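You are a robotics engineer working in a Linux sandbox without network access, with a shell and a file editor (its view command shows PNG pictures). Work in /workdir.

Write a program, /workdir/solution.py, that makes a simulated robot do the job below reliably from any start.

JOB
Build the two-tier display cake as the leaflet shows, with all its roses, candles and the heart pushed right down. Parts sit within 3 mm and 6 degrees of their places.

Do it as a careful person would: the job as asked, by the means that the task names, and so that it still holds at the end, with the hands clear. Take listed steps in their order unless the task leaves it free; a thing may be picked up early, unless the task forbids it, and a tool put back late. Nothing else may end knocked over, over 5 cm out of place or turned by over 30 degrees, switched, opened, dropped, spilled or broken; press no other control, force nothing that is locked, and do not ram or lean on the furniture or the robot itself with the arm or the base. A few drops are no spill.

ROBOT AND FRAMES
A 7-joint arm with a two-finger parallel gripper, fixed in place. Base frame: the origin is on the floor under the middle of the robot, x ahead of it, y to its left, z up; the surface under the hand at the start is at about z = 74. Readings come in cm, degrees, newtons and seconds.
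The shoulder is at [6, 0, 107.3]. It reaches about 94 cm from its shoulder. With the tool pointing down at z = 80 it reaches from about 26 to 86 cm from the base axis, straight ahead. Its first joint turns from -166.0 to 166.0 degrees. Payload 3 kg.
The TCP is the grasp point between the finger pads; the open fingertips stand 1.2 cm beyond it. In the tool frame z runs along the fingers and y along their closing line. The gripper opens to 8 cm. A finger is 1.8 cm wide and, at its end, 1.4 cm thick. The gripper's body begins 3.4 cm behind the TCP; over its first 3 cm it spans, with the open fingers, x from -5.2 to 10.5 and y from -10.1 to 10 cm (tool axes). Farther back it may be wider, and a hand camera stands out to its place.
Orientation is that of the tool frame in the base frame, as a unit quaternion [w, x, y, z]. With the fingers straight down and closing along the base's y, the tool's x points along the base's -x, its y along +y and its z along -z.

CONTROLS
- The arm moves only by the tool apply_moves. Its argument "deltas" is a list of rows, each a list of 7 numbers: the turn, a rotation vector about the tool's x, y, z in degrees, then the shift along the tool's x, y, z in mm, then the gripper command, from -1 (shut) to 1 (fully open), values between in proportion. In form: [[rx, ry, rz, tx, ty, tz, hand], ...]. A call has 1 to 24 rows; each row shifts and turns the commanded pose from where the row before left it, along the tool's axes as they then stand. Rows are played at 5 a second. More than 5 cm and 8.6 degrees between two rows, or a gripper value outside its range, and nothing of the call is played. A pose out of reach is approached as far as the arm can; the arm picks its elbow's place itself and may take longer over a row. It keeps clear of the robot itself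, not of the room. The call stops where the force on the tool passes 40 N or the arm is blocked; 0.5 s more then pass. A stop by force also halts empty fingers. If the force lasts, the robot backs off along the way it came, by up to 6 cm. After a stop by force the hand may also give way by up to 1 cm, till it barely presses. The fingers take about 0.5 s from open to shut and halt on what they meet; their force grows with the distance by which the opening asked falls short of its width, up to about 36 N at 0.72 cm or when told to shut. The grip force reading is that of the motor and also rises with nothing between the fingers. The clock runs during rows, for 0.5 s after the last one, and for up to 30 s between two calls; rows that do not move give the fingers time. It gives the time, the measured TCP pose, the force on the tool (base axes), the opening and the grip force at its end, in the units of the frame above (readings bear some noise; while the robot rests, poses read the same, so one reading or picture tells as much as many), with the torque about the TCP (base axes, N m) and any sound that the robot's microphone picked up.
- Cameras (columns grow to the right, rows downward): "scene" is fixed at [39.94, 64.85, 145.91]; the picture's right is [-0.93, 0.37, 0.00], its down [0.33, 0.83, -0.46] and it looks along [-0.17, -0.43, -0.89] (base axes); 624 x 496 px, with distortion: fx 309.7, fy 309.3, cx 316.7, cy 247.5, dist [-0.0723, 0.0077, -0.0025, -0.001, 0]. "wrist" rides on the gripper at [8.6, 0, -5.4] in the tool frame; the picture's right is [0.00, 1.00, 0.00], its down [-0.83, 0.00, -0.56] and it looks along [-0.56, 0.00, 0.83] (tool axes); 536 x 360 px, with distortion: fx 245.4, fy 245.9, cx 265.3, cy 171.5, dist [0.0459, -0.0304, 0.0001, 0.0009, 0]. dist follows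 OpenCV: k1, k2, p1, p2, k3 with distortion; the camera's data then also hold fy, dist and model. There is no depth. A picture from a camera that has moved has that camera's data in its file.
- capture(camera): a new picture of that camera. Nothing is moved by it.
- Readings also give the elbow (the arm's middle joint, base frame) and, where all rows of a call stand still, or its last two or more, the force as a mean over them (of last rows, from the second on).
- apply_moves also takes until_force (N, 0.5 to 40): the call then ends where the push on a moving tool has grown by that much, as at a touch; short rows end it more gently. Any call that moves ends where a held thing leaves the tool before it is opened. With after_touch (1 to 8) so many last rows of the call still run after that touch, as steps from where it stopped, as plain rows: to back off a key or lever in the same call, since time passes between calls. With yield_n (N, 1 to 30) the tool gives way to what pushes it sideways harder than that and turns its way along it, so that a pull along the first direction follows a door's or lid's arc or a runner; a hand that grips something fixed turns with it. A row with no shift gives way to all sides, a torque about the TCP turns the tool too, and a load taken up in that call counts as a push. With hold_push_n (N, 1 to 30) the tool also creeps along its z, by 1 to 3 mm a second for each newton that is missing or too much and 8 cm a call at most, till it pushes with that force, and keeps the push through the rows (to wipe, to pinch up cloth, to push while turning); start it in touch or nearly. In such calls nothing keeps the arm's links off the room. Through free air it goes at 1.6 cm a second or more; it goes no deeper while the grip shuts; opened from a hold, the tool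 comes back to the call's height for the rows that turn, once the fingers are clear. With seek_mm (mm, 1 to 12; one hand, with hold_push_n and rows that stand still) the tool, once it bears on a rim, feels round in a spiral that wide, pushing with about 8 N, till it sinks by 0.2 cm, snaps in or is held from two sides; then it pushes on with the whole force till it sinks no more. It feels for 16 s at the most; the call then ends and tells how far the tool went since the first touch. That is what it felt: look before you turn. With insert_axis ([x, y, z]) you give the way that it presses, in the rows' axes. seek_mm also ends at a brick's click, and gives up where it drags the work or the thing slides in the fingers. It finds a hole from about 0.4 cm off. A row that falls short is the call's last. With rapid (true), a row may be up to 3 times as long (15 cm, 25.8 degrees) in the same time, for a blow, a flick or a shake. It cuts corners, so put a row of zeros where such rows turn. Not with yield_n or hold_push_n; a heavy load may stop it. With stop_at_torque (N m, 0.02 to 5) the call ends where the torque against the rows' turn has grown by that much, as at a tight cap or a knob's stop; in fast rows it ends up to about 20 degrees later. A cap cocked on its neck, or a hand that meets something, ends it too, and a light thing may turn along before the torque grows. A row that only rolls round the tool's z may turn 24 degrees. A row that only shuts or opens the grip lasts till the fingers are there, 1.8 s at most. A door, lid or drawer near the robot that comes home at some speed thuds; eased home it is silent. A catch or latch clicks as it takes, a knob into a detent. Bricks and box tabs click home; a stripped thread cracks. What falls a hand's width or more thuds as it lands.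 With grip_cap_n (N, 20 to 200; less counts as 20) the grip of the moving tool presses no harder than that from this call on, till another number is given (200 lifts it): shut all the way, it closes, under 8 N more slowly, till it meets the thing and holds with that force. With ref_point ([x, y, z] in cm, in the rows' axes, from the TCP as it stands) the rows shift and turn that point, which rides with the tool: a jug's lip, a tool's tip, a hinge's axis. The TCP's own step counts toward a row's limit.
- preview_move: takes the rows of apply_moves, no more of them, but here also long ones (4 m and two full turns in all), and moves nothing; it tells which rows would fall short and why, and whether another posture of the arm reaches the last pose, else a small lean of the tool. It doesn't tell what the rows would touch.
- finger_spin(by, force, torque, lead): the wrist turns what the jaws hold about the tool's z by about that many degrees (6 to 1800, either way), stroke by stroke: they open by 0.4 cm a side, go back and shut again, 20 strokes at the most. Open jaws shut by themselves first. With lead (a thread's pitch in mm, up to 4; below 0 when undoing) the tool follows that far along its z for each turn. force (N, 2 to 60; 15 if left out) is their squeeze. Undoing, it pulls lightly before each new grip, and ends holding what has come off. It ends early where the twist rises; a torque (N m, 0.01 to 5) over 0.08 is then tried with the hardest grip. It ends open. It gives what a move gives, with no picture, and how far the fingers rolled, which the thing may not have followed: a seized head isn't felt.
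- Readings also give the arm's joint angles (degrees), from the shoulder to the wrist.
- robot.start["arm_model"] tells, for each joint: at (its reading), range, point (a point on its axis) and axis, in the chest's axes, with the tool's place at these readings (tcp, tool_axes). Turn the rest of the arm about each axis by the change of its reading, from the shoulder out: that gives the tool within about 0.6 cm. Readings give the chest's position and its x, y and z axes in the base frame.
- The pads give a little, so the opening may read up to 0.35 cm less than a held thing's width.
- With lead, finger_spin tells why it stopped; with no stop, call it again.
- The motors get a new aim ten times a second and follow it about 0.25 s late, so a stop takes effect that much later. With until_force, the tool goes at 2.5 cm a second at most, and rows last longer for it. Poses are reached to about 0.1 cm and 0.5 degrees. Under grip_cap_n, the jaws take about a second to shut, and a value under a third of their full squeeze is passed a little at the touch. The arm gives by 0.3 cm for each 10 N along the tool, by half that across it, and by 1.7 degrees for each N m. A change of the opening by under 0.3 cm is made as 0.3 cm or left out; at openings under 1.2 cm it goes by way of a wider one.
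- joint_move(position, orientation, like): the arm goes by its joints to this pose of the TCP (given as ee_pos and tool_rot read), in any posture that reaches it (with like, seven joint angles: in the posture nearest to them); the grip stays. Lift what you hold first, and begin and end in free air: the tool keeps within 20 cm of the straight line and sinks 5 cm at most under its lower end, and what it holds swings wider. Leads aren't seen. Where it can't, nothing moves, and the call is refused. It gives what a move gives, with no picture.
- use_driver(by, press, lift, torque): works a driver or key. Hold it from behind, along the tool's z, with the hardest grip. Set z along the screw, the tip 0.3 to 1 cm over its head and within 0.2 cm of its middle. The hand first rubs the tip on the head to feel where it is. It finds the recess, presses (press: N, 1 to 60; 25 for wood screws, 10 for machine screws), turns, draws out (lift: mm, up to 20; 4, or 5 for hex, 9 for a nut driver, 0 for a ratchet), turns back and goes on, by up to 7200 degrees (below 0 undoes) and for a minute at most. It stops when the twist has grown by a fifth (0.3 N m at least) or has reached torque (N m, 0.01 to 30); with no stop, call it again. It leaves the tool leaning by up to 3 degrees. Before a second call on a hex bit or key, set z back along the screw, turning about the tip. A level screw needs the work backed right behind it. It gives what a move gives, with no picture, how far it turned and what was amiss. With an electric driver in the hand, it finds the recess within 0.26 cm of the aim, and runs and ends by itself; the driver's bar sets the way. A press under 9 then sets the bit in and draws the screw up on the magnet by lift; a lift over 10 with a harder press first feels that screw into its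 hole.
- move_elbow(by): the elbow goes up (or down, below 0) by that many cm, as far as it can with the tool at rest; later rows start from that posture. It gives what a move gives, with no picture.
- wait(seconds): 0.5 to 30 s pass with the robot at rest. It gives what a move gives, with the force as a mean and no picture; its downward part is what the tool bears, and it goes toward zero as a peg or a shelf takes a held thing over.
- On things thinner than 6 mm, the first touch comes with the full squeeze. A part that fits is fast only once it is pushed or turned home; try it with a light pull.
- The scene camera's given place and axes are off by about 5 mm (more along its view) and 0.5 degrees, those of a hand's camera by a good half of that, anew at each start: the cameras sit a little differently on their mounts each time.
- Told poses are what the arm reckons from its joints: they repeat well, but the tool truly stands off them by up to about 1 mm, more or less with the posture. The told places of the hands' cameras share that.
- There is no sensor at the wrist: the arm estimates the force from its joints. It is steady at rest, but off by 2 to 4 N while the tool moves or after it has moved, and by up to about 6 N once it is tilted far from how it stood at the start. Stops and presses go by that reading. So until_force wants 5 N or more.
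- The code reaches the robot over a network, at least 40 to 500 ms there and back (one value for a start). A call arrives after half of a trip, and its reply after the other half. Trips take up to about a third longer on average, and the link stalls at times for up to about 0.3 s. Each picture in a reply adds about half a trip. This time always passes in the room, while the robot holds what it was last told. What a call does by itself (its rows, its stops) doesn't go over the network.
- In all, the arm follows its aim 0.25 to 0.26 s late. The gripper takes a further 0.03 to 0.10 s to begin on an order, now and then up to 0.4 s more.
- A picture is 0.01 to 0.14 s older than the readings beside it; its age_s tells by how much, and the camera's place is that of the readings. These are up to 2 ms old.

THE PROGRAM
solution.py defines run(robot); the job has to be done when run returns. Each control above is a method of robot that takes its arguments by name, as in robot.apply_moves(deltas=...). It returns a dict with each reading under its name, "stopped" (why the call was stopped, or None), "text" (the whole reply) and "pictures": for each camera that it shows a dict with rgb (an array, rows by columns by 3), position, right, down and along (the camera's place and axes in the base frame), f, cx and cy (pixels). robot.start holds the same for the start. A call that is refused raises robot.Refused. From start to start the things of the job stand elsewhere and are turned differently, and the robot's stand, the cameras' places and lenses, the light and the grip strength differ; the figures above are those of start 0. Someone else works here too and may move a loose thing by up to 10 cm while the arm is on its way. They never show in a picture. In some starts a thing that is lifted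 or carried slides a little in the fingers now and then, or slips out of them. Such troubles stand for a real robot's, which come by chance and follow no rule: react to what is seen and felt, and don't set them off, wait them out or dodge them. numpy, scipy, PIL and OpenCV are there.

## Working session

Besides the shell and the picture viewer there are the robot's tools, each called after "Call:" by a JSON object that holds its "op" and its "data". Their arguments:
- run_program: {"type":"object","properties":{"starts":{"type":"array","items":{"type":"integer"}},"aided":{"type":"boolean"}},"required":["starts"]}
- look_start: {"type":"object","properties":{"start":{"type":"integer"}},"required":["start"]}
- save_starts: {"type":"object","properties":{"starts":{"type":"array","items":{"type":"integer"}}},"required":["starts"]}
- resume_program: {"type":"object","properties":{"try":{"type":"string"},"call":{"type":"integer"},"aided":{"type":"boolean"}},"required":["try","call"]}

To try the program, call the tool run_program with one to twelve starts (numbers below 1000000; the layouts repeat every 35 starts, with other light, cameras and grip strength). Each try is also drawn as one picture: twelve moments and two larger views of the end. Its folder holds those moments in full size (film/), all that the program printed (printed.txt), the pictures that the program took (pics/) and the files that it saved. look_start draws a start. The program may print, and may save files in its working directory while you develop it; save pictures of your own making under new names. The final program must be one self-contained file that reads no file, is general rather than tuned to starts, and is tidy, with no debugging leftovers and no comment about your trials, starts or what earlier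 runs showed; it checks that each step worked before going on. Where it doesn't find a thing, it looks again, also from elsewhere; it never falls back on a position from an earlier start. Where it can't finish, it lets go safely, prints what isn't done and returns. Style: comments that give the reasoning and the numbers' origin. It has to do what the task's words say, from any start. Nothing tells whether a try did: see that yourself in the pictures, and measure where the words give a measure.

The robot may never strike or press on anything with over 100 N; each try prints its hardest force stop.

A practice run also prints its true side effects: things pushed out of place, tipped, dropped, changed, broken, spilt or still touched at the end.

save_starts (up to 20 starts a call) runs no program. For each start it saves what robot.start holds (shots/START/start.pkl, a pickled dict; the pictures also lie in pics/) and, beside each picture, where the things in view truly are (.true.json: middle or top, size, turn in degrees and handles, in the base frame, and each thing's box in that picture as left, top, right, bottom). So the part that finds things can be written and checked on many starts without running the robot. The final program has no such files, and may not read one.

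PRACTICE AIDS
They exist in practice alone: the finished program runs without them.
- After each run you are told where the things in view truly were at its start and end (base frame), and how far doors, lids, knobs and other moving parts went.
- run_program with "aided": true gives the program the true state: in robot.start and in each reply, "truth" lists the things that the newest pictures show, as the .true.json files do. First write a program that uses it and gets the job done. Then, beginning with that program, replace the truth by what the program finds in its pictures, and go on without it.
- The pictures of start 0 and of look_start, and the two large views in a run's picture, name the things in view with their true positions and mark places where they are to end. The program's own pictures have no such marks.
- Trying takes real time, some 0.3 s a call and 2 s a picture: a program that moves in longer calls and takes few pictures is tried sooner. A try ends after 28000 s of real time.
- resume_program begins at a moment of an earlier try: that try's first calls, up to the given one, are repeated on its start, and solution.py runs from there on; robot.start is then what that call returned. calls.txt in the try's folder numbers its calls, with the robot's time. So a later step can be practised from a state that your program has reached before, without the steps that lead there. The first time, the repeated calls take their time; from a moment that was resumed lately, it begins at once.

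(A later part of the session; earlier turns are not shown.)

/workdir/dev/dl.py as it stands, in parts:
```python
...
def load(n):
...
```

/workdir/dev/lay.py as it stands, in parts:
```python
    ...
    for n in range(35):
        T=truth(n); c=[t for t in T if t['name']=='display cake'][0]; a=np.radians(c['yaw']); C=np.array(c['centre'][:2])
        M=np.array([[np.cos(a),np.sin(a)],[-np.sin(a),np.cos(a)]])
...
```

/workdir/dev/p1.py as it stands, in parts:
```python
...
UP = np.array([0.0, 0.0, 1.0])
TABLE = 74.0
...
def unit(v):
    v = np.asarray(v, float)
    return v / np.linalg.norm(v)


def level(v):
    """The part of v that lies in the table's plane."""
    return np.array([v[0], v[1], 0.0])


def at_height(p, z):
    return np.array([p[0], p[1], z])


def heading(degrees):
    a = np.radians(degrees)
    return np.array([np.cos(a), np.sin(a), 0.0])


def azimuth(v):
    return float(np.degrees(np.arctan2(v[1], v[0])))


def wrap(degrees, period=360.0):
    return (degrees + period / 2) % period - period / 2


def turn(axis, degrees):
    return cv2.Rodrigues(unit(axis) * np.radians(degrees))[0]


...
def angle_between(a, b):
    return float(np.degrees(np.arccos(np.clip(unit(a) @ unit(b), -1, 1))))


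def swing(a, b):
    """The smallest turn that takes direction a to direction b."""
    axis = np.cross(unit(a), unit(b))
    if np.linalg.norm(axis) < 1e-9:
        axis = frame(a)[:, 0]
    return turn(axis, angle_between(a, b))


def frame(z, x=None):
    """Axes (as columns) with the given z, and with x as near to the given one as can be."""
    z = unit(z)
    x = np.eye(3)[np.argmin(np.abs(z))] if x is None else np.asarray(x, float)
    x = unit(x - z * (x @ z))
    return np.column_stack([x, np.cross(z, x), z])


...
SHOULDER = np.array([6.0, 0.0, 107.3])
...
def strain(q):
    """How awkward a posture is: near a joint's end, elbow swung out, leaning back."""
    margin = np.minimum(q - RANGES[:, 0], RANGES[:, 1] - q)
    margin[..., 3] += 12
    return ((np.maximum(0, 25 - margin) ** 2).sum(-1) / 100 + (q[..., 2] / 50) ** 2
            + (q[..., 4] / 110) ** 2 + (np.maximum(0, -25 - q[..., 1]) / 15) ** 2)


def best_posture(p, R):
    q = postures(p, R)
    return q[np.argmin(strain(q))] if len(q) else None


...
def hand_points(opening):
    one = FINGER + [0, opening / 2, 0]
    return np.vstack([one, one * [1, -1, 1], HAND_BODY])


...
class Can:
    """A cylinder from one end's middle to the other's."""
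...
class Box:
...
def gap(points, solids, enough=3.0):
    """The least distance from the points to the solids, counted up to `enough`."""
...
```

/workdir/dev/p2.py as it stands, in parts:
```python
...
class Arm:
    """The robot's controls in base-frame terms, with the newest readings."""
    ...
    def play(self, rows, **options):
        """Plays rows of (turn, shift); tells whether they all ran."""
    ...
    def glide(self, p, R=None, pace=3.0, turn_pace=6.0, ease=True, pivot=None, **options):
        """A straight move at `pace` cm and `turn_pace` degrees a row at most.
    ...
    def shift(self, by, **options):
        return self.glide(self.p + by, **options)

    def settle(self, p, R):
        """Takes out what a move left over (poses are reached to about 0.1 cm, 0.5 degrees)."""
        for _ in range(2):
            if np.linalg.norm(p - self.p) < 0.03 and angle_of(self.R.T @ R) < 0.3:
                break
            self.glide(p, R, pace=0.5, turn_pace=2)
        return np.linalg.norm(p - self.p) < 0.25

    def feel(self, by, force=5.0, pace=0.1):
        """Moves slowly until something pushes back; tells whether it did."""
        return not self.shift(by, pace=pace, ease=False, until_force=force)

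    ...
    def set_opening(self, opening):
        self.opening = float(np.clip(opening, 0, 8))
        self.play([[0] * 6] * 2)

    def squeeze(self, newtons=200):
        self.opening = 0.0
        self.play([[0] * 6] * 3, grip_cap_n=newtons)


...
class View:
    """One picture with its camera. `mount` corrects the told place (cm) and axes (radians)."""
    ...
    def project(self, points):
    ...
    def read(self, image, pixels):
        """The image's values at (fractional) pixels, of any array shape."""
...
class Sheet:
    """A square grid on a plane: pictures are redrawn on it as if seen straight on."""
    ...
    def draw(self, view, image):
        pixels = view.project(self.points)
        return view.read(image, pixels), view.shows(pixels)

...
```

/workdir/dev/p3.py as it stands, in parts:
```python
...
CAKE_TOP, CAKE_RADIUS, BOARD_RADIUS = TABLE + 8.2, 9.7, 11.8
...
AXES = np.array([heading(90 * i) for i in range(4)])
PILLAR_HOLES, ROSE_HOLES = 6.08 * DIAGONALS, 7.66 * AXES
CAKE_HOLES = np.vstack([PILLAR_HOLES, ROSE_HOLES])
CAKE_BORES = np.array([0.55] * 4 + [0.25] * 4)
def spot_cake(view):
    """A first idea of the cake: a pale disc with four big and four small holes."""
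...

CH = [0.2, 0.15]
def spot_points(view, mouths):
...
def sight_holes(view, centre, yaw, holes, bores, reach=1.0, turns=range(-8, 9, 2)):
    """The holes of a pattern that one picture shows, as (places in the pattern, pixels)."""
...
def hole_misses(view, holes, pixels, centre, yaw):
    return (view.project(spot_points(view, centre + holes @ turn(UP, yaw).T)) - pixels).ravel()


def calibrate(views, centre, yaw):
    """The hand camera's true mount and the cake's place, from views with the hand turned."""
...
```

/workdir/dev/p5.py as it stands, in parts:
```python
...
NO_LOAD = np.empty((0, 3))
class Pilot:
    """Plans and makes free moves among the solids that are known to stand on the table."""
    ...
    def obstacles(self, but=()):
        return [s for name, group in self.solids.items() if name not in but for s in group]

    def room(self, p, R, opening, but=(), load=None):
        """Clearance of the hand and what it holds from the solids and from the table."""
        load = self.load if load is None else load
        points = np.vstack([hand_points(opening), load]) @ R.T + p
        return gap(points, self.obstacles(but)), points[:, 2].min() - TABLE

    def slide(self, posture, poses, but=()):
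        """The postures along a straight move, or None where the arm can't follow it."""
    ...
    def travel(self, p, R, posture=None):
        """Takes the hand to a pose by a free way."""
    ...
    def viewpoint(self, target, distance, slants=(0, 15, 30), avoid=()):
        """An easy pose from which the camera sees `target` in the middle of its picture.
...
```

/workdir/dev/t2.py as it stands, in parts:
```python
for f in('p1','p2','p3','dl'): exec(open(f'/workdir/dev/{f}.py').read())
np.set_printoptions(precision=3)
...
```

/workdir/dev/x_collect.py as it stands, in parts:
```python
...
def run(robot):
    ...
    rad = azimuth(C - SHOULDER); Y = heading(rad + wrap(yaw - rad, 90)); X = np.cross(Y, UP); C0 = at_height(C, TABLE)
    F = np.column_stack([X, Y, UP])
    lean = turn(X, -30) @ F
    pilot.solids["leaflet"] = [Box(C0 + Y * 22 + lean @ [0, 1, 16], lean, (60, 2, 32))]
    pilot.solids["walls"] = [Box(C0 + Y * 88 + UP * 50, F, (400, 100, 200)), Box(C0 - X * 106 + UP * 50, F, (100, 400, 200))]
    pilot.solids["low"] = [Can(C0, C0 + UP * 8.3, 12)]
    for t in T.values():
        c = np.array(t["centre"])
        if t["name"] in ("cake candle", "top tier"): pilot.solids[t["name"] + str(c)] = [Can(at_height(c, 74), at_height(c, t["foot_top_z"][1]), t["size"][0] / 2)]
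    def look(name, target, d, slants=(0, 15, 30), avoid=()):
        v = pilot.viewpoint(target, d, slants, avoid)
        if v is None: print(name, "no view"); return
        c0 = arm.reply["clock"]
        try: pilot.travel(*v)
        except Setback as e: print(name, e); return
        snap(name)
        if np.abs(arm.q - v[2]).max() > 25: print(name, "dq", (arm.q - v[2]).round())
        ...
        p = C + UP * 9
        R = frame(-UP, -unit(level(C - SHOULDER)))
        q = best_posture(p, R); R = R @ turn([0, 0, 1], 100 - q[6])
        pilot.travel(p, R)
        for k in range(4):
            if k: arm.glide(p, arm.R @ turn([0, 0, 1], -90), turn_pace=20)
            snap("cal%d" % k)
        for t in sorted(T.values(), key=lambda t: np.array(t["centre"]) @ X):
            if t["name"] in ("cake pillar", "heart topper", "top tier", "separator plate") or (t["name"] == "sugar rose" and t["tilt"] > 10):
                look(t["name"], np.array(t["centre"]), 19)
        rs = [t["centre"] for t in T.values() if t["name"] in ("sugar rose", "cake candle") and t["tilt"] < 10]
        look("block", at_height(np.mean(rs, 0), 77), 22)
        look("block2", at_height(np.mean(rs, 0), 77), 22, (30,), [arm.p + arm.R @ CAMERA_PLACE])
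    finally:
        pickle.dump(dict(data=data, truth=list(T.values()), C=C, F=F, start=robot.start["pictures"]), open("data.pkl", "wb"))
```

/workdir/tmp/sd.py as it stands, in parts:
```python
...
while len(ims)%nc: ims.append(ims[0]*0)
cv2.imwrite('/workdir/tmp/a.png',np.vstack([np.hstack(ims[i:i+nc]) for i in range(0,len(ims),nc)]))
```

```bash
cd /workdir/dev && sed -i 's/6.08 \* DIAGONALS, 7.66 \* AXES/6.21 * DIAGONALS, 7.81 * AXES/; s/^CH = \[0.2, 0.15\]/CH = [0.17, 0.15]/' p3.py && cat > t3.py <<'E'
for f in('p1','p2','p3','dl'): exec(open(f'/workdir/dev/{f}.py').read())
ims=[]
for n in (0,1,16,22,27,33):
    D=load(n); sh=Sheet(at_height(D['C'],74),80,0.25,D['F']); acc=[]
    best=np.full(sh.x.shape,1e9); out=np.zeros(sh.x.shape+(3,))
    for nm,v in D['V'][:3]:
        v.hidden[240:,:175]=True; v.hidden[240:,355:]=True
        im,seen=sh.draw(v,v.rgb); d=np.linalg.norm(sh.points-v.place,axis=-1); m=seen&(d<best); out[m]=im[m]; best[m]=d[m]
    out=np.clip(out*1.3,0,255).astype(np.uint8)[::-1,:,::-1].copy()
    for k in range(-80,81,10):
        a=int((k+80)*4); o=out.copy(); cv2.line(o,(a,0),(a,999),(0,255,0) if k else (0,255,255),1); cv2.line(o,(0,a),(999,a),(0,255,0) if k else (0,255,255),1); out=cv2.addWeighted(out,.75,o,.25,0)
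    cv2.putText(out,str(n),(5,120),0,0.8,(0,255,255),2); ims.append(out[90:520])
cv2.imwrite('/workdir/tmp/a.png',np.vstack([np.hstack(ims[:3]),np.hstack(ims[3:])]))
E
python3 t3.py
```

```text
(no output)
```

View /workdir/tmp/a.png

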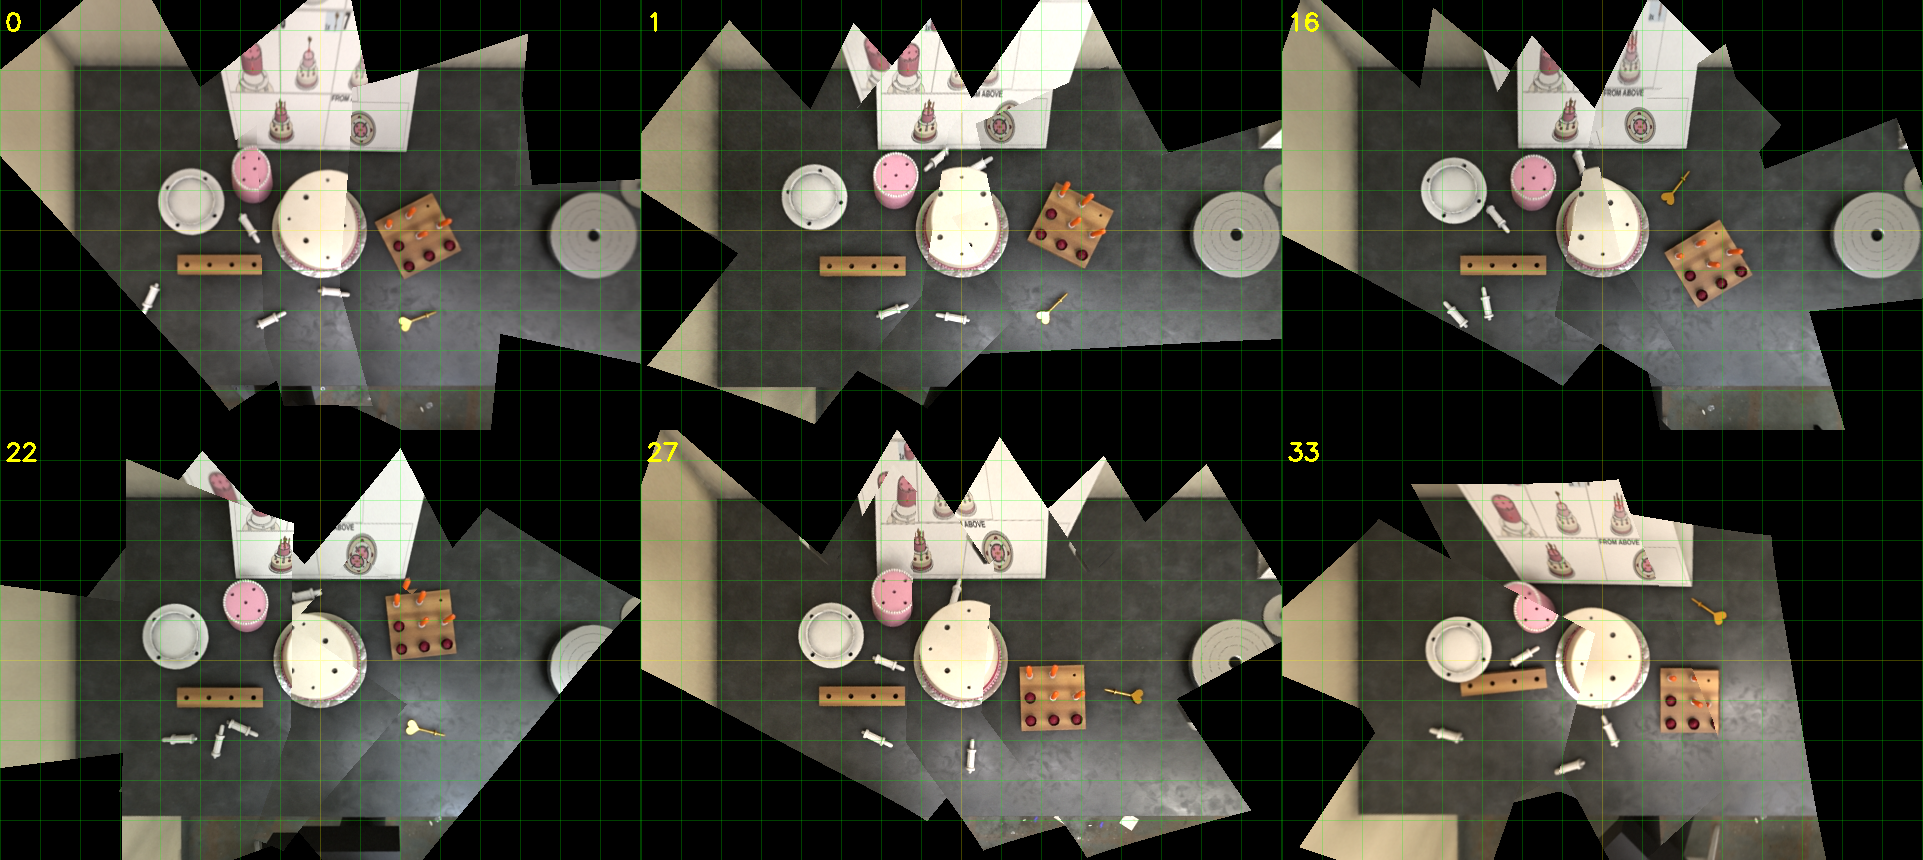

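```bash
cd /workdir/dev && cat > t3.py <<'E'
for f in('p1','p2','p3','dl'): exec(open(f'/workdir/dev/{f}.py').read())
def ort(v,c,ax,hx,hy,res=0.02):
    sh=Sheet(c,max(hx,hy),res,ax); im=cv2.remap(v.rgb,v.project(sh.points).astype(np.float32),None,cv2.INTER_CUBIC)
    out=np.clip(im*1.2,0,255).astype(np.uint8)[:,:,::-1].copy(); o=out.copy(); n=sh.count
    for k in range(-9,10):
        a=int(round(n+k/res)); col=(0,255,0) if k else (0,255,255); cv2.line(o,(a,0),(a,9999),col,1); cv2.line(o,(0,a),(9999,a),col,1)
    out=cv2.addWeighted(out,.7,o,.3,0); return out[n-int(hy/res):n+int(hy/res),n-int(hx/res):n+int(hx/res)]
rows=[]
for n in (0,22,3):
    D=load(n); r=[]
    for name in('cake pillar','heart topper','sugar rose'):
        best=None
        for t in D['truth']:
            if t['name']==name and t['tilt']>10:
                c=np.array(t['centre'])
                for nm,v in D['V']:
                    s=angle_between(v.place-c,UP)+np.linalg.norm(v.place-c)
                    if nm==name and(best is None or s<best[0]): best=(s,v,c,t)
        if best is None: r.append(r[-1]*0); continue
        s,v,c,t=best; a=heading(t['yaw']+90); a=-(a*np.sin(np.radians(t['tilt']))-UP*np.cos(np.radians(t['tilt']))); print(n,name,round(s),t['tilt'])
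        b=unit(np.cross(v.place-c,a)); r.append(ort(v,c,np.column_stack([a,b,np.cross(a,b)]),5.5,2.2))
    rows.append(np.hstack(r))
r=[]
D=load(22)
for name,z,res in(('top tier',79.5,0.02),('separator plate',77.4,0.03),('top',82.2,0.04)):
    v=[v for nm,v in D['V'] if nm==name][0]; t=[t for t in D['truth'] if t['name']==name.replace('top','display cake',name=='top')][0]
    r.append(ort(v,at_height(t['centre'],z),turn(UP,t['yaw']+45),275*res+1e-6,275*res+1e-6,res)[:550,:550])
rows.append(np.hstack(r))
cv2.imwrite('/workdir/tmp/a.png',np.vstack(rows))
E
python3 t3.py
```

```text
0 cake pillar 19 90
0 heart topper 19 93
22 cake pillar 20 90
22 heart topper 19 93
3 cake pillar 20 90
3 heart topper 20 93
3 sugar rose 20 67
```

View /workdir/tmp/a.png

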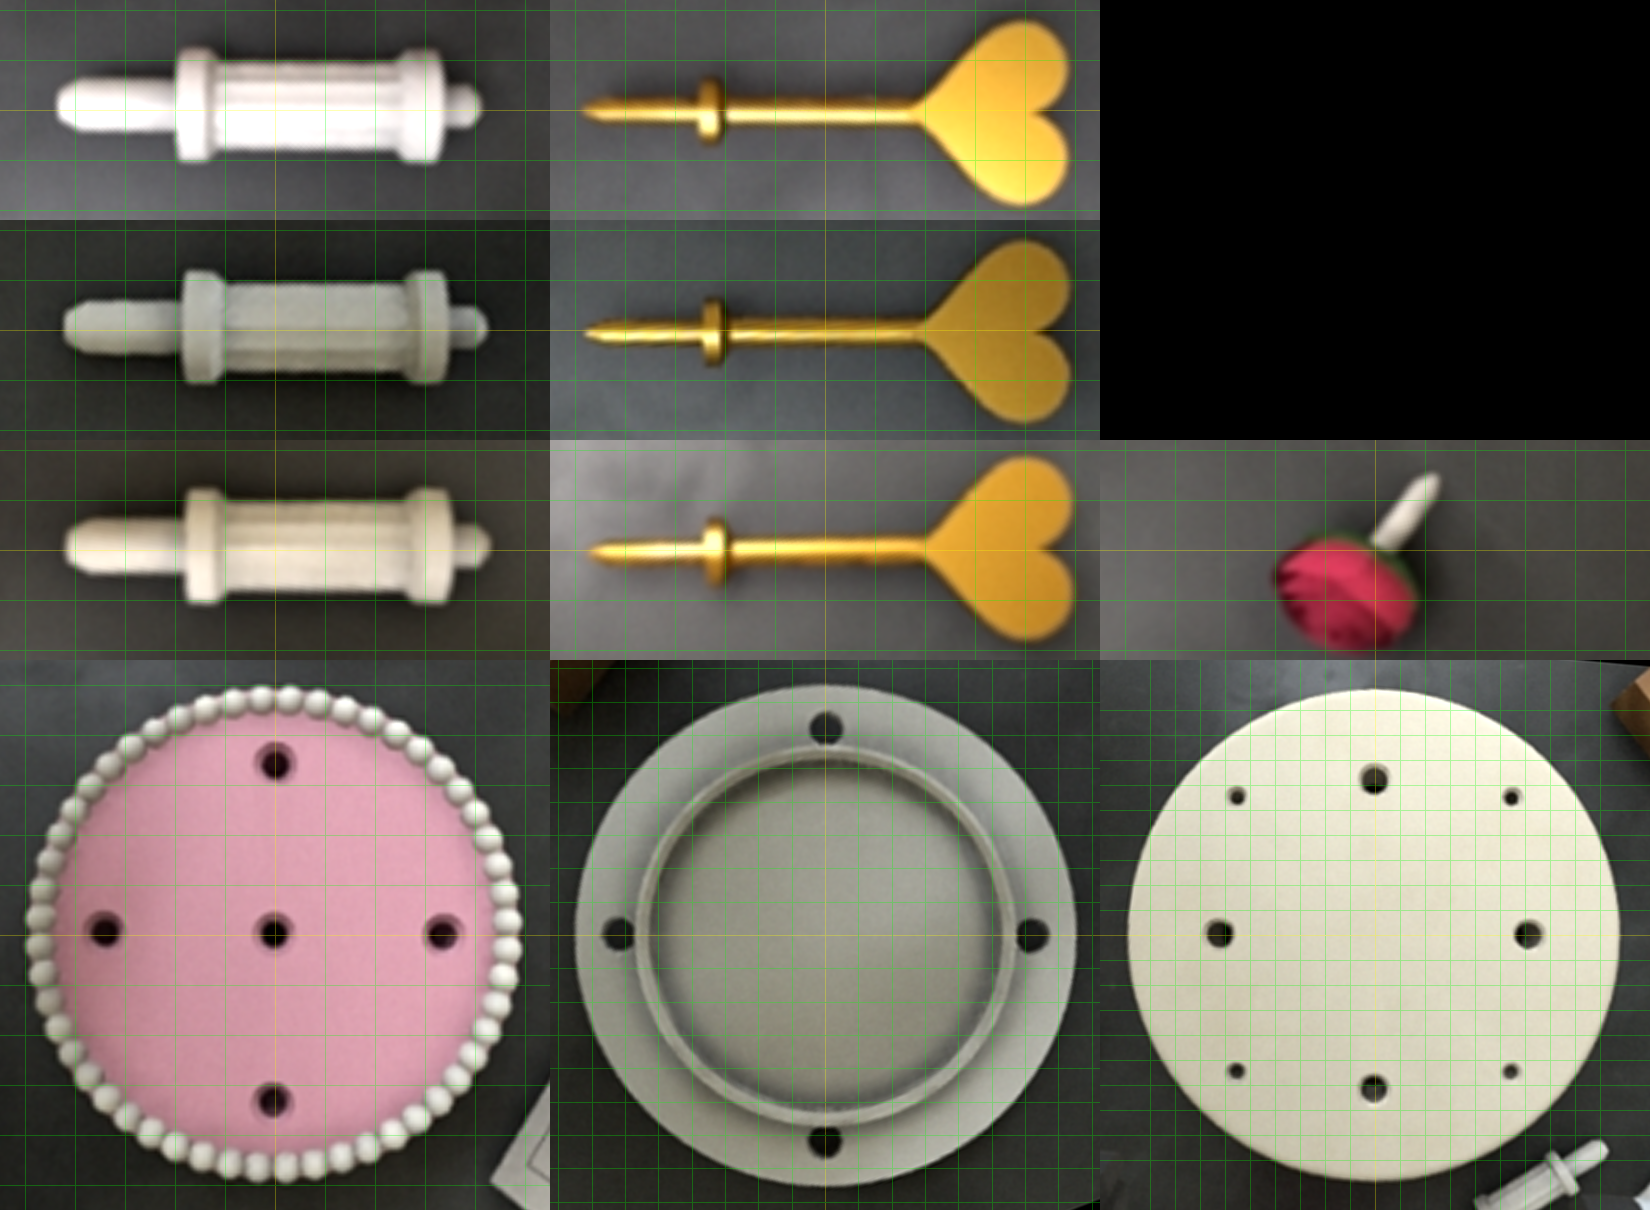

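```bash
cd /workdir/dev && cat >> p5.py <<'E'

    def choose(self, candidates, opening, but=(), load=None, rise=6.0, need=0.3):
        """The best of some working poses, each given as (cost, p, R, note).

        The hand must come straight down to it from `rise` above. Returns the total cost,
        p, R, the note and the posture at the top, or None.
        """
        best = None
        for prior, p, R, note in sorted(candidates, key=lambda c: c[0]):
            if best and prior >= best[0]:
                break
            q = best_posture(p, R)
            if q is None or (best and prior + strain(q) / 2 >= best[0]):
                continue
            clear, floor = self.room(p, R, opening, but, load)
            if clear < need or floor < 0.08:
                continue
            poses = [(p + UP * h, R) for h in np.linspace(0, rise, int(rise / 1.5) + 2)]
            clear = min(self.room(*pose, opening, but, load)[0] for pose in poses)
            track = self.slide(q, poses) if clear >= need else None
            if track:
                cost = prior + max(strain(q), strain(track[-1])) / 2 + 3 * max(0, 1.2 - clear) ** 2
                if not best or cost < best[0]:
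                    best = (cost, p, R, note, track[-1])
        return best
E
cat > x_common.py <<'E'

import pickle, time
np.set_printoptions(precision=2, suppress=True, linewidth=200)
class X:
    def __init__(s, robot):
        s.robot = robot; s.arm = Arm(robot); s.pilot = Pilot(s.arm); s.data = []; s.T = []; s.mount = np.zeros(6)
    def snap(s, name, extra=None):
        r = s.robot.capture(camera="wrist"); pic = dict(r["pictures"]["wrist"]); s.T = r.get("truth", [])
        s.data.append((name, pic, s.arm.p, s.arm.R, s.arm.q, s.arm.width, s.T, extra)); return View(pic, s.mount)
    def both(s):
        T = {}
        for c in ("scene", "wrist"):
            for t in s.robot.capture(camera=c)["truth"]: T[(t["name"], tuple(t["centre"]))] = t
        return list(T.values())
    def save(s): pickle.dump(dict(data=s.data, mount=s.mount, C=s.C, F=s.F), open("data.pkl", "wb"))
    def frame_up(s, C, yaw):
        rad = azimuth(C - SHOULDER); Y = heading(rad + wrap(yaw - rad, 90)); Xd = np.cross(Y, UP); C0 = at_height(C, TABLE)
        s.C, s.F = C, np.column_stack([Xd, Y, UP]); F = s.F; lean = turn(Xd, -30) @ F; S = s.pilot.solids
        S["leaflet"] = [Box(C0 + Y * 20.3 + lean @ [0, 1, 16], lean, (43, 2, 32))]
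        S["walls"] = [Box(C0 + Y * 91 + UP * 50, F, (400, 100, 200)), Box(C0 - Xd * 111 + UP * 50, F, (100, 400, 200))]
        S["cake"] = [Can(C0, C0 + UP * 8.2, 10), Can(C0, C0 + UP * 1.2, 11.8)]
        S["bar"] = [Box(C0 + F @ [-25, -9, 1.5], F, (20.5, 4.7, 3))]
    def world(s, T):
        S = s.pilot.solids
        for k in [k for k in S if k not in ("leaflet", "walls", "cake", "bar", "block")]: del S[k]
        for i, t in enumerate(T):
            c = np.array(t["centre"]); n = t["name"]; t["key"] = n + str(i); h = t["size"][2] / 2
            if n in ("cake candle", "top tier", "separator plate", "sugar rose") or (n in ("cake pillar", "heart topper") and t["tilt"] < 20):
                S[t["key"]] = [Can(c - UP * h, c + UP * h, t["size"][0] / 2 if n != "cake candle" else 0.6)]
            elif n in ("cake pillar", "heart topper"):
                a = heading(t["yaw"] + 90); S[t["key"]] = [Can(c - a * h, c + a * h, 1.1)]
        if "block" not in S:
            cs = [t for t in T if t["name"] == "cake candle" and t["centre"][2] < 80]
            if len(cs) == 4:
                Fb = turn(UP, cs[0]["yaw"]); S["block"] = [Box(at_height(np.mean([t["centre"] for t in cs], 0), 75.5) + Fb @ [0, -2.6, 0], Fb, (15, 15, 3))]
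    def look(s, name, target, d, slants=(0, 15, 30)):
        s.pilot.travel(*s.pilot.viewpoint(target, d, slants)); return s.snap(name)
    def begin(s):
        arm, pilot = s.arm, s.pilot
        (C, yaw), _ = max([spot_cake(View(s.robot.start["pictures"][c])) for c in ("wrist", "scene")], key=lambda f: f[1])
        s.frame_up(C, yaw); s.world(s.robot.start["truth"])
        C, yaw = spot_cake(s.look("top", C, 22))[0]
        p = C + UP * 9; R = frame(-UP, -unit(level(C - SHOULDER))); R = R @ turn([0, 0, 1], 100 - best_posture(p, R)[6])
        pilot.travel(p, R); V = []
        for k in range(4):
            if k: arm.glide(p, arm.R @ turn([0, 0, 1], -90), turn_pace=20)
            V.append(s.snap("cal%d" % k))
        s.mount, C, yaw, rms = calibrate(V, C, yaw); s.frame_up(C, yaw); print("cal", s.mount[:3], C, round(yaw, 2), round(rms, 2))
    def st(s, tag):
        a = s.arm; print(tag, a.p, "F", a.force, "w", a.width, a.stopped or "", [l for l in a.reply["text"].split("\n") if "sound" in l or "click" in l or "heard" in l])
    def tell(s, name, near):
        c = [t for t in s.T if t["name"] == name]
        if c: t = min(c, key=lambda t: np.linalg.norm(np.array(t["centre"]) - near)); print("   true", name, np.array(t["centre"]) - at_height(near, 0), "yaw", t["yaw"], "tilt", t["tilt"])
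    def profile(s, depth, step=0.15, limit=22):
        a = s.arm; z0 = a.p[2]; out = []; f0 = None
        for i in range(int(depth / step)):
            a.play([[0, 0, 0, *(10 * a.R.T @ (-UP * step))], [0] * 6, [0] * 6]); f0 = a.force if f0 is None else f0
            f = a.force - f0; out.append("%.2f:%.1f/%.1f" % (z0 - a.p[2], f[2], np.hypot(*f[:2])))
            if "click" in a.reply["text"]: out.append("CLICK")
            if f[2] > limit or a.stopped: break
        print("   ", " ".join(out))
E
cat > x1.py <<'E'

def run(robot):
    x = X(robot); arm, pilot = x.arm, x.pilot
    try:
        x.begin()
        for k, off in enumerate((0, 0.12, 0.2, 0.28)):
            T = x.both(); x.world(T)
            t = [t for t in T if t["name"] == "sugar rose" and t["centre"][2] < 78][0]
            g = at_height(t["centre"], 74.6 + 3.85)
            c = [(abs(a) / 10, g, frame(-UP, heading(y)) @ turn([0, 1, 0], a), None) for y in range(0, 360, 15) for a in (0, 12, -12, 24, -24)]
            cost, p, R, _, q = pilot.choose(c, 3.5, (t["key"],), rise=7)
            print("rose", k, round(cost, 2), "tilt", round(angle_between(R[:, 2], -UP)), pilot.room(p, R, 3.5, (t["key"],)))
            arm.set_opening(3.5); pilot.travel(p + UP * 7, R, q); x.snap("rose hover"); arm.glide(p + UP, R); arm.settle(p + UP, R); arm.feel(-UP, pace=0.25); arm.squeeze(); x.st("  grip")
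            tip = arm.R.T @ (at_height(t["centre"], 74.6) - arm.p); axis = arm.R.T @ UP
            x.snap("rose grip"); arm.shift(UP * 4, pace=1); x.snap("rose lifted"); del pilot.solids[t["key"]]; pilot.load = np.array([tip])
            hole = x.C + x.F @ ROSE_HOLES[(k + 1) % 4]
            c = []
            for y in range(0, 360, 15):
                Ri = turn(UP, y) @ swing(R @ axis, UP) @ R; c.append((0, hole - UP * 2.4 - Ri @ tip, Ri, None))
            cost, p, R, _, q = pilot.choose(c, 3.5, (), NO_LOAD, rise=6, need=0.1)
            p = p + R[:, 1] * off
            pilot.travel(p + UP * 6, R, q); x.snap("rose over"); arm.glide(p + UP * 2.8, R); arm.settle(p + UP * 2.8, R); x.snap("rose near"); x.tell("sugar rose", hole)
            x.profile(3.6); x.snap("rose in"); x.tell("sugar rose", hole)
            arm.set_opening(3.8); pilot.load = NO_LOAD; arm.shift(UP * 7); x.snap("rose done"); x.tell("sugar rose", hole)
    finally:
        x.save()
E
cat p1.py p2.py p3.py p5.py x_common.py x1.py > ../solution.py
```

```text
(no output)
```

Call:
{"op": "run_program", "data": {"starts": [2], "aided": true}}

```text
start 2: the program crashed; ended at 16 s after 12 calls; force stops 0; side effects: none; picture: runs/016_start2/film.png
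truly, at the start (base frame, cm): cake pillar middle [53.3, 34.3, 75.1], turned -118.0 degrees; sugar rose middle [65.3, -25.7, 76.7], turned -101.0 degrees; cake pillar middle [35.3, 21.2, 75.1], turned -86.0 degrees; sugar rose middle [64.3, -30.8, 76.7], turned -101.0 degrees; cake pillar middle [35.2, 0.6, 75.1], turned -142.0 degrees; sugar rose middle [63.2, -35.9, 76.7], turned -101.0 degrees; cake pillar middle [44.7, 24.7, 75.1], turned -41.0 degrees; sugar rose middle [70.4, -26.8, 76.7], turned -101.0 degrees; separator plate middle [70.0, 25.0, 77.6], turned -46.0 degrees; top tier middle [75.3, 8.8, 76.7], turned -90.0 degrees; heart topper middle [46.5, -22.2, 74.6], turned -106.0 degrees; cake candle middle [69.4, -31.9, 78.9], turned -101.0 degrees; cake candle middle [68.3, -36.9, 78.9], turned -101.0 degrees; cake candle middle [75.5, -27.8, 78.9], turned -101.0 degrees; cake candle middle [74.5, -32.9, 78.9], turned -101.0 degrees; display cake middle [63.6, -8.0, 78.1], turned -90.0 degrees
truly, at the end (base frame, cm): cake pillar middle [53.3, 34.3, 75.1], turned -118.0 degrees; sugar rose middle [65.3, -25.7, 76.7], turned -101.0 degrees; cake pillar middle [35.3, 21.2, 75.1], turned -86.0 degrees; sugar rose middle [64.3, -30.8, 76.7], turned -101.0 degrees; cake pillar middle [35.2, 0.6, 75.1], turned -142.0 degrees; sugar rose middle [63.2, -35.9, 76.7], turned -101.0 degrees; cake pillar middle [44.7, 24.7, 75.1], turned -41.0 degrees; sugar rose middle [70.4, -26.8, 76.7], turned -101.0 degrees; separator plate middle [70.0, 25.0, 77.6], turned -46.0 degrees; top tier middle [75.3, 8.8, 76.7], turned -90.0 degrees; heart topper middle [46.5, -22.2, 74.6], turned -106.0 degrees; cake candle middle [69.4, -31.9, 78.9], turned -101.0 degrees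; cake candle middle [68.3, -36.9, 78.9], turned -101.0 degrees; cake candle middle [75.5, -27.8, 78.9], turned -101.0 degrees; cake candle middle [74.5, -32.9, 78.9], turned -101.0 degrees; display cake middle [63.6, -8.0, 78.1], turned -90.0 degrees
cal [ 0.15 -0.05  0.64] [63.56 -8.02 82.2 ] 0.08 0.23
Traceback (most recent call last):
  File "solution.py", line 852, in run
    cost, p, R, _, q = pilot.choose(c, 3.5, (t["key"],), rise=7)
    ^^^^^^^^^^^^^^^^
TypeError: cannot unpack non-iterable NoneType object
```

```bash
cd /workdir/dev && python3 - <<'E'
s=open('p5.py').read()
s=s.replace('''    def room(self, p, R, opening, but=(), load=None):
        """Clearance of the hand and what it holds from the solids and from the table."""
        load = self.load if load is None else load
        points = np.vstack([hand_points(opening), load]) @ R.T + p
        return gap(points, self.obstacles(but)), points[:, 2].min() - TABLE
''','''    def room(self, p, R, opening, but=(), load=None, floors=()):
        """Clearance of the hand and its load from the solids, and from what it works on.

        The table, and the solids named in `floors`, have heights that are known well:
        the fingers may go much nearer to them.
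        """
        load = self.load if load is None else load
        points = np.vstack([hand_points(opening), load]) @ R.T + p
        below = [solid for name in floors for solid in self.solids.get(name, ())]
        return (gap(points, self.obstacles((*but, *floors))),
                min(points[:, 2].min() - TABLE, gap(points, below)))
''')
s=s.replace("load=None, rise=6.0, need=0.3):","load=None, floors=(), rise=6.0, need=0.3):")
s=s.replace("clear, floor = self.room(p, R, opening, but, load)","clear, floor = self.room(p, R, opening, but, load, floors)")
s=s.replace("clear = min(self.room(*pose, opening, but, load)[0] for pose in poses)","clear = min(self.room(*pose, opening, but, load, floors)[0] for pose in poses)")
open('p5.py','w').write(s)
s=open('x1.py').read()
s=s.replace('(t["key"],), rise=7)','(t["key"],), floors=("block",), rise=7)').replace("NO_LOAD, rise=6, need=0.1","NO_LOAD, ('cake',), rise=6")
open('x1.py','w').write(s)
E
cat p1.py p2.py p3.py p5.py x_common.py x1.py > ../solution.py
```

```text
(no output)
```

Call:
{"op": "run_program", "data": {"starts": [2], "aided": true}}

```text
start 2: the program ran to its end; ended at 234 s after 202 calls; force stops 0; side effects: none; picture: runs/017_start2/film.png
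truly, at the start (base frame, cm): cake pillar middle [53.3, 34.3, 75.1], turned -118.0 degrees; sugar rose middle [65.3, -25.7, 76.7], turned -101.0 degrees; cake pillar middle [35.3, 21.2, 75.1], turned -86.0 degrees; sugar rose middle [64.3, -30.8, 76.7], turned -101.0 degrees; cake pillar middle [35.2, 0.6, 75.1], turned -142.0 degrees; sugar rose middle [63.2, -35.9, 76.7], turned -101.0 degrees; cake pillar middle [44.7, 24.7, 75.1], turned -41.0 degrees; sugar rose middle [70.4, -26.8, 76.7], turned -101.0 degrees; separator plate middle [70.0, 25.0, 77.6], turned -46.0 degrees; top tier middle [75.3, 8.8, 76.7], turned -90.0 degrees; heart topper middle [46.5, -22.2, 74.6], turned -106.0 degrees; cake candle middle [69.4, -31.9, 78.9], turned -101.0 degrees; cake candle middle [68.3, -36.9, 78.9], turned -101.0 degrees; cake candle middle [75.5, -27.8, 78.9], turned -101.0 degrees; cake candle middle [74.5, -32.9, 78.9], turned -101.0 degrees; display cake middle [63.6, -8.0, 78.1], turned -90.0 degrees
truly, at the end (base frame, cm): cake pillar middle [53.3, 34.3, 75.1], turned -118.0 degrees; sugar rose middle [71.4, -8.1, 81.9], turned -84.0 degrees; cake pillar middle [35.3, 21.2, 75.1], turned -86.0 degrees; sugar rose middle [63.5, -0.3, 81.9], turned -130.0 degrees; cake pillar middle [35.2, 0.6, 75.1], turned -142.0 degrees; sugar rose middle [55.8, -8.2, 81.9], turned -101.0 degrees; cake pillar middle [44.7, 24.7, 75.1], turned -41.0 degrees; sugar rose middle [63.5, -16.0, 81.9], turned -57.0 degrees; separator plate middle [70.0, 25.0, 77.6], turned -46.0 degrees; top tier middle [75.3, 8.8, 76.7], turned -90.0 degrees; heart topper middle [46.5, -22.2, 74.6], turned -106.0 degrees; cake candle middle [69.4, -31.9, 78.9], turned -101.0 degrees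; cake candle middle [68.3, -37.0, 78.9], turned -101.0 degrees; cake candle middle [75.5, -27.8, 78.9], turned -101.0 degrees; cake candle middle [74.5, -32.9, 78.9], turned -101.0 degrees; display cake middle [63.5, -8.1, 78.1], turned -90.0 degrees
cal [ 0.16 -0.04  0.63] [63.56 -8.02 82.2 ] 0.11 0.24
rose 0 0.39 tilt 0 (np.float64(0.2499999999999858), 3.0)
  grip [ 65.34 -25.72  78.55] F [-0.43  0.12  1.95] w 2.43  []
   true sugar rose [ 0.03  0.01 84.7 ] yaw -85.0 tilt 2
    0.15:0.0/0.0 0.27:-0.1/1.4 0.45:-1.3/1.4 0.63:-0.7/1.9 0.79:0.3/2.0 0.91:-0.3/1.9 1.05:0.5/2.0 1.20:-0.1/1.4 1.34:-1.0/2.3 1.47:-2.2/2.3 1.71:-0.8/1.0 1.79:-1.1/0.3 1.95:0.1/1.4 2.15:0.9/0.9 2.25:0.7/0.4 2.45:0.5/0.4 2.58:0.4/1.1 2.72:0.2/0.8 2.81:1.7/0.8 2.81:4.3/1.6 2.82:6.2/2.5 2.84:9.5/4.1 2.85:11.2/2.7 2.86:14.6/4.3
   true sugar rose [ 0.13  0.01 81.9 ] yaw -85.0 tilt 1
   true sugar rose [ 0.03  0.01 81.9 ] yaw -85.0 tilt 0
rose 1 0.39 tilt 0 (np.float64(0.2499999999999858), 3.0)
  grip [ 64.21 -30.76  78.38] F [-0.63  0.46  0.26] w 2.4  []
   true sugar rose [-0.05  0.01 84.7 ] yaw -131.0 tilt 0
    0.08:0.0/0.0 0.20:0.4/2.0 0.38:0.5/1.3 0.54:1.3/1.4 0.67:1.2/3.2 0.85:2.8/2.8 0.97:2.2/2.3 1.13:0.5/1.4 1.28:0.3/2.0 1.38:-0.1/1.9 1.53:2.0/1.7 1.76:1.5/1.1 1.81:1.6/2.5 2.02:1.7/3.3 2.15:1.1/3.4 2.31:1.3/3.1 2.45:-0.2/2.2 2.63:0.7/2.1 2.76:2.4/1.5 2.76:6.6/1.8 2.76:8.0/2.6 2.76:12.5/1.9 2.76:14.3/2.9 2.76:18.5/4.0
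   true sugar rose [ 0.05  0.01 81.9 ] yaw -131.0 tilt 0
   true sugar rose [ 0.05  0.01 81.9 ] yaw -131.0 tilt 0
rose 2 0.13 tilt 0 (np.float64(0.2499999999999858), 3.0)
  grip [ 63.24 -35.87  78.43] F [0.05 0.51 0.91] w 2.43  []
   true sugar rose [-0.05 -0.17 84.7 ] yaw -101.0 tilt 3
    0.08:0.0/0.0 0.19:1.2/0.1 0.33:1.6/1.6 0.46:4.3/1.3 0.50:6.4/1.9 0.63:8.5/3.5 0.91:6.0/5.6 1.09:2.1/5.1 1.23:1.7/5.6 1.43:0.9/5.4 1.50:1.0/4.4 1.72:0.6/4.1 1.88:0.3/2.0 2.06:1.5/3.8 2.21:1.1/4.1 2.31:1.6/3.8 2.42:1.9/3.0 2.63:2.5/3.1 2.75:2.8/2.6 2.75:6.4/2.2 2.76:8.7/2.4 2.79:11.8/2.6 2.78:15.0/4.0 2.80:16.7/4.4
   true sugar rose [ 0.05 -0.17 81.9 ] yaw -100.0 tilt 1
   true sugar rose [ 0.05 -0.17 81.9 ] yaw -100.0 tilt 0
rose 3 1.21 tilt 12 (np.float64(0.08910235738343886), 3.0)
  grip [ 70.39 -26.73  78.47] F [-0.19  1.23  1.03] w 2.37  []
   true sugar rose [-0.08 -0.17 84.7 ] yaw -57.0 tilt 0
    0.16:0.0/0.0 0.34:-0.8/1.0 0.52:-0.1/0.5 0.57:0.4/0.8 0.74:2.1/1.0 0.82:1.9/3.3 0.97:2.9/4.0 1.24:2.6/4.6 1.44:2.1/2.3 1.55:2.1/2.3 1.77:1.9/1.3 1.87:0.7/0.6 2.01:2.0/1.9 2.17:1.1/1.9 2.32:1.6/2.3 2.50:0.1/1.1 2.60:-0.2/0.8 2.76:0.7/2.2 2.81:2.6/0.6 2.81:6.8/1.3 2.81:9.0/2.1 2.81:12.9/3.3 2.81:14.9/4.1 2.81:18.9/5.6
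   true sugar rose [ 0.02 -0.17 81.9 ] yaw -57.0 tilt 0
   true sugar rose [-0.08 -0.17 81.9 ] yaw -57.0 tilt 0
```

```bash
cd /workdir/dev && cat > x2.py <<'E'

def lying_grasps(point, to_tip, tilts, rolls, floor):
    out = []
    for flip in (1, -1):
        for a in tilts:
            for r in rolls:
                z = -UP * np.cos(np.radians(a)) + to_tip * np.sin(np.radians(a))
                R = turn(to_tip, r) @ frame(z, flip * (to_tip + UP))
                p = point - R[:, 2] * 0.35
                low = (hand_points(2.0) @ R.T + p)[:, 2].min()
                lift = max(0, floor + 0.12 - low)
                out.append((abs(r) / 10 + abs(a - 45) / 20, p + UP * lift, R, lift))
    return out
def run(robot):
    x = X(robot); arm, pilot = x.arm, x.pilot
    x.mount = np.array(MOUNT); x.frame_up(np.array([63.5, -8.1, 82.2]), 0.1)
    try:
        x.world(x.both())
        for k, off in enumerate((0, 0.15, 0.25, 0.1)):
            v = x.look("top", x.C, 22); h, px, c, y = sight_holes(v, x.C, 0, CAKE_HOLES, CAKE_BORES)
            h, px = h[np.linalg.norm(h, axis=1) < 7], px[np.linalg.norm(h, axis=1) < 7]
            g = least_squares(lambda u: np.r_[hole_misses(v, h, px, at_height(u, CAKE_TOP), u[2]), 3 * u[2]], [*x.C[:2], 0]); x.frame_up(at_height(g.x, CAKE_TOP), g.x[2]); print("cake", len(h), g.x)
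            T = x.both(); x.world(T)
            t = [t for t in T if t["name"] == "cake pillar" and t["centre"][2] < 78][0]
            a = heading(t["yaw"] + 90); tipw = np.array(t["centre"]) + a * 4.15
            c = [c for c in lying_grasps(tipw - a * 5.0, a, (30, 40, 45, 50), (0, 10, -10), TABLE) if c[3] < 0.85]
            cost, p, R, lift, q = pilot.choose(c, 3.5, (t["key"],), rise=7)
            print("pillar", k, round(cost, 2), "tilt", round(angle_between(R[:, 2], -UP)), "lift", lift, "cam up", R[2, 0])
            arm.set_opening(3.5); pilot.travel(p + UP * 7, R, q); x.snap("pillar hover"); arm.glide(p + UP, R); arm.settle(p + UP, R); arm.feel(-UP, pace=0.25); arm.squeeze(); x.st("  grip")
            tip = arm.R.T @ (tipw - arm.p); axis = arm.R.T @ -a
            x.snap("pillar grip"); arm.shift(UP * 5, pace=1); x.snap("pillar lifted"); x.tell("cake pillar", arm.p); del pilot.solids[t["key"]]; pilot.load = np.array([tip, tip + axis * 8.3])
            hole = x.C + x.F @ PILLAR_HOLES[k]
            c = []
            for y in range(0, 360, 10):
                Ri = turn(UP, y) @ swing(R @ axis, UP) @ R; c.append((0, hole - UP * 2.35 - Ri @ tip, Ri, y))
            cost, p, R, y, q = pilot.choose(c, 3.5, (), NO_LOAD, ("cake",), rise=6)
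            print("  insert", round(cost, 2), "hand az rel", round(wrap(azimuth(-R[:, 2]) - azimuth(hole - x.C))), pilot.room(p, R, 3.5, (), NO_LOAD, ("cake",)), q.round())
            p = p + R[:, 1] * off
            pilot.travel(p + UP * 6, R, q); x.snap("pillar over"); arm.glide(p + UP * 2.8, R); arm.settle(p + UP * 2.8, R); x.snap("pillar near"); x.tell("cake pillar", hole)
            x.profile(3.6, 0.2); x.snap("pillar in"); x.tell("cake pillar", hole)
            arm.set_opening(3.6); pilot.load = NO_LOAD; arm.shift(UP * 7); x.snap("pillar done"); x.tell("cake pillar", hole); x.world(x.both())
        x.look("top", x.C, 22); x.look("slant", x.C, 24, (35,))
    finally:
        x.save()
E
python3 -c "
import pickle;print('MOUNT=',[round(float(v),5) for v in pickle.load(open('/workdir/runs/017_start2/data.pkl','rb'))['mount']])" > x_m.py
cat p1.py p2.py p3.py p5.py x_common.py x_m.py x2.py > ../solution.py; tail -2 ../runs/017_start2/calls.txt
```

```text
201 233.7 s apply_moves
202 233.8 s capture
```

Call:
{"op": "resume_program", "data": {"try": "017_start2", "call": 202, "aided": true}}

```text
start 2: the program ran to its end; ended at 471 s after 199 calls; force stops 0; side effects: none; picture: runs/018_start2/film.png
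truly, at the start (base frame, cm): cake pillar middle [53.3, 34.3, 75.1], turned -118.0 degrees; sugar rose middle [65.3, -25.7, 76.7], turned -101.0 degrees; cake pillar middle [35.3, 21.2, 75.1], turned -86.0 degrees; sugar rose middle [64.3, -30.8, 76.7], turned -101.0 degrees; cake pillar middle [35.2, 0.6, 75.1], turned -142.0 degrees; sugar rose middle [63.2, -35.9, 76.7], turned -101.0 degrees; cake pillar middle [44.7, 24.7, 75.1], turned -41.0 degrees; sugar rose middle [70.4, -26.8, 76.7], turned -101.0 degrees; separator plate middle [70.0, 25.0, 77.6], turned -46.0 degrees; top tier middle [75.3, 8.8, 76.7], turned -90.0 degrees; heart topper middle [46.5, -22.2, 74.6], turned -106.0 degrees; cake candle middle [69.4, -31.9, 78.9], turned -101.0 degrees; cake candle middle [68.3, -36.9, 78.9], turned -101.0 degrees; cake candle middle [75.5, -27.8, 78.9], turned -101.0 degrees; cake candle middle [74.5, -32.9, 78.9], turned -101.0 degrees; display cake middle [63.6, -8.0, 78.1], turned -90.0 degrees
truly, at the end (base frame, cm): cake pillar middle [67.9, -12.5, 83.9], turned -129.0 degrees; sugar rose middle [71.3, -8.1, 81.9], turned -84.0 degrees; cake pillar middle [67.9, -3.8, 83.9], turned -88.0 degrees; sugar rose middle [63.5, -0.3, 81.9], turned -131.0 degrees; cake pillar middle [59.1, -3.7, 83.9], turned 128.0 degrees; sugar rose middle [55.7, -8.2, 81.9], turned -101.0 degrees; cake pillar middle [59.0, -12.5, 83.9], turned 151.0 degrees; sugar rose middle [63.5, -16.0, 81.9], turned -57.0 degrees; separator plate middle [70.0, 25.0, 77.6], turned -46.0 degrees; top tier middle [75.3, 8.8, 76.7], turned -90.0 degrees; heart topper middle [46.5, -22.2, 74.6], turned -106.0 degrees; cake candle middle [69.4, -31.9, 78.9], turned -101.0 degrees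; cake candle middle [68.3, -37.0, 78.9], turned -101.0 degrees; cake candle middle [75.5, -27.8, 78.9], turned -101.0 degrees; cake candle middle [74.5, -32.9, 78.9], turned -101.0 degrees; display cake middle [63.5, -8.1, 78.1], turned -90.0 degrees
0.4/1.6 2.78:0.1/1.9 2.99:0.2/2.2 2.99:4.4/1.5 2.99:8.8/1.3 3.00:13.2/2.3
   true cake pillar [ 0.1   0.04 83.9 ] yaw -129.0 tilt 0
   true cake pillar [ 0.1   0.04 83.9 ] yaw -129.0 tilt 0
cake 3 [63.51 -8.2   0.11]
pillar 1 0.77 tilt 45 lift 0.2574368670764642 cam up 0.7071067811865474
  grip [34.18 21.15 75.59] F [-2.5   0.46  3.27] w 1.59  []
   true cake pillar [ 1.13  0.05 80.1 ] yaw -86.0 tilt 90
  insert 0.04 hand az rel -41 (np.float64(1.176283721707024), np.float64(1.4257994891511814)) [  -3.   61.    3.   47.   -7.  117. -185.]
   true cake pillar [ 0.01 -0.1  86.7 ] yaw -88.0 tilt 0
    0.14:0.0/0.0 0.31:-0.2/2.1 0.55:-1.7/2.8 0.72:0.2/3.1 0.83:2.1/3.9 1.19:-1.0/4.0 1.31:0.1/3.4 1.52:0.7/4.3 1.72:1.1/5.7 1.96:1.3/3.2 2.10:1.0/3.8 2.33:1.1/4.9 2.57:1.1/5.0 2.73:-0.1/4.4 2.78:3.0/5.1 2.78:6.2/5.9 2.78:10.8/7.0 2.78:15.5/8.3
   true cake pillar [ 0.11  0.   83.9 ] yaw -88.0 tilt 0
   true cake pillar [ 0.01  0.   83.9 ] yaw -88.0 tilt 0
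cake 2 [63.53 -8.21  0.04]
pillar 2 0.95 tilt 45 lift 0.2574368670764642 cam up 0.7071067811865475
  grip [34.56  1.48 75.62] F [-1.07  2.48  0.8 ] w 1.59  []
   true cake pillar [ 0.76 -0.91 80.1 ] yaw -142.0 tilt 90
  insert 0.44 hand az rel 84 (np.float64(1.931833336127383), np.float64(1.3856989676703435)) [  -1.    8.   -7.  139.   93.   32. -129.]
   true cake pillar [-0.13  0.22 86.7 ] yaw 128.0 tilt 0
    0.16:0.0/0.0 0.35:-0.9/2.7 0.56:-0.4/3.7 0.76:-0.8/3.3 0.89:1.2/2.9 1.09:-0.9/6.3 1.36:2.1/5.5 1.53:2.4/4.8 1.70:1.4/6.5 1.91:1.9/5.1 2.09:3.3/4.0 2.31:2.6/5.6 2.50:2.4/6.5 2.67:0.4/6.2 2.76:4.2/5.6 2.76:9.6/4.3 2.76:14.6/3.4 2.77:19.7/2.3
   true cake pillar [-0.03  0.12 83.9 ] yaw 128.0 tilt 0
   true cake pillar [-0.03  0.12 83.9 ] yaw 128.0 tilt 0
cake 1 [63.53 -8.16  0.  ]
pillar 3 1.63 tilt 30 lift 0.20612159321677836 cam up 0.49999999999999994
  grip [44.09 23.89 75.61] F [-0.65  0.2   2.22] w 1.59  []
   true cake pillar [ 0.68  0.84 80.2 ] yaw -41.0 tilt 90
  insert 0.28 hand az rel 14 (np.float64(1.1889328548644582), np.float64(1.4226320430838015)) [ -48.   20.   20.  127.   69.   59. -140.]
   true cake pillar [-0.14  0.15 86.8 ] yaw 151.0 tilt 0
    0.21:0.0/0.0 0.39:-0.7/1.2 0.61:-0.1/0.8 0.73:1.4/2.8 0.87:2.2/3.3 1.02:4.5/4.8 1.35:1.9/5.3 1.53:2.4/3.7 1.70:2.1/3.7 1.91:1.3/4.1 2.10:0.1/3.0 2.30:1.5/4.4 2.46:1.1/3.9 2.71:2.0/3.7 2.86:2.5/3.6 2.86:9.1/1.7 2.87:14.9/0.6 2.87:20.8/1.3
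   true cake pillar [-0.14  0.05 83.9 ] yaw 151.0 tilt 0
   true cake pillar [-0.14  0.05 83.9 ] yaw 151.0 tilt 0
```

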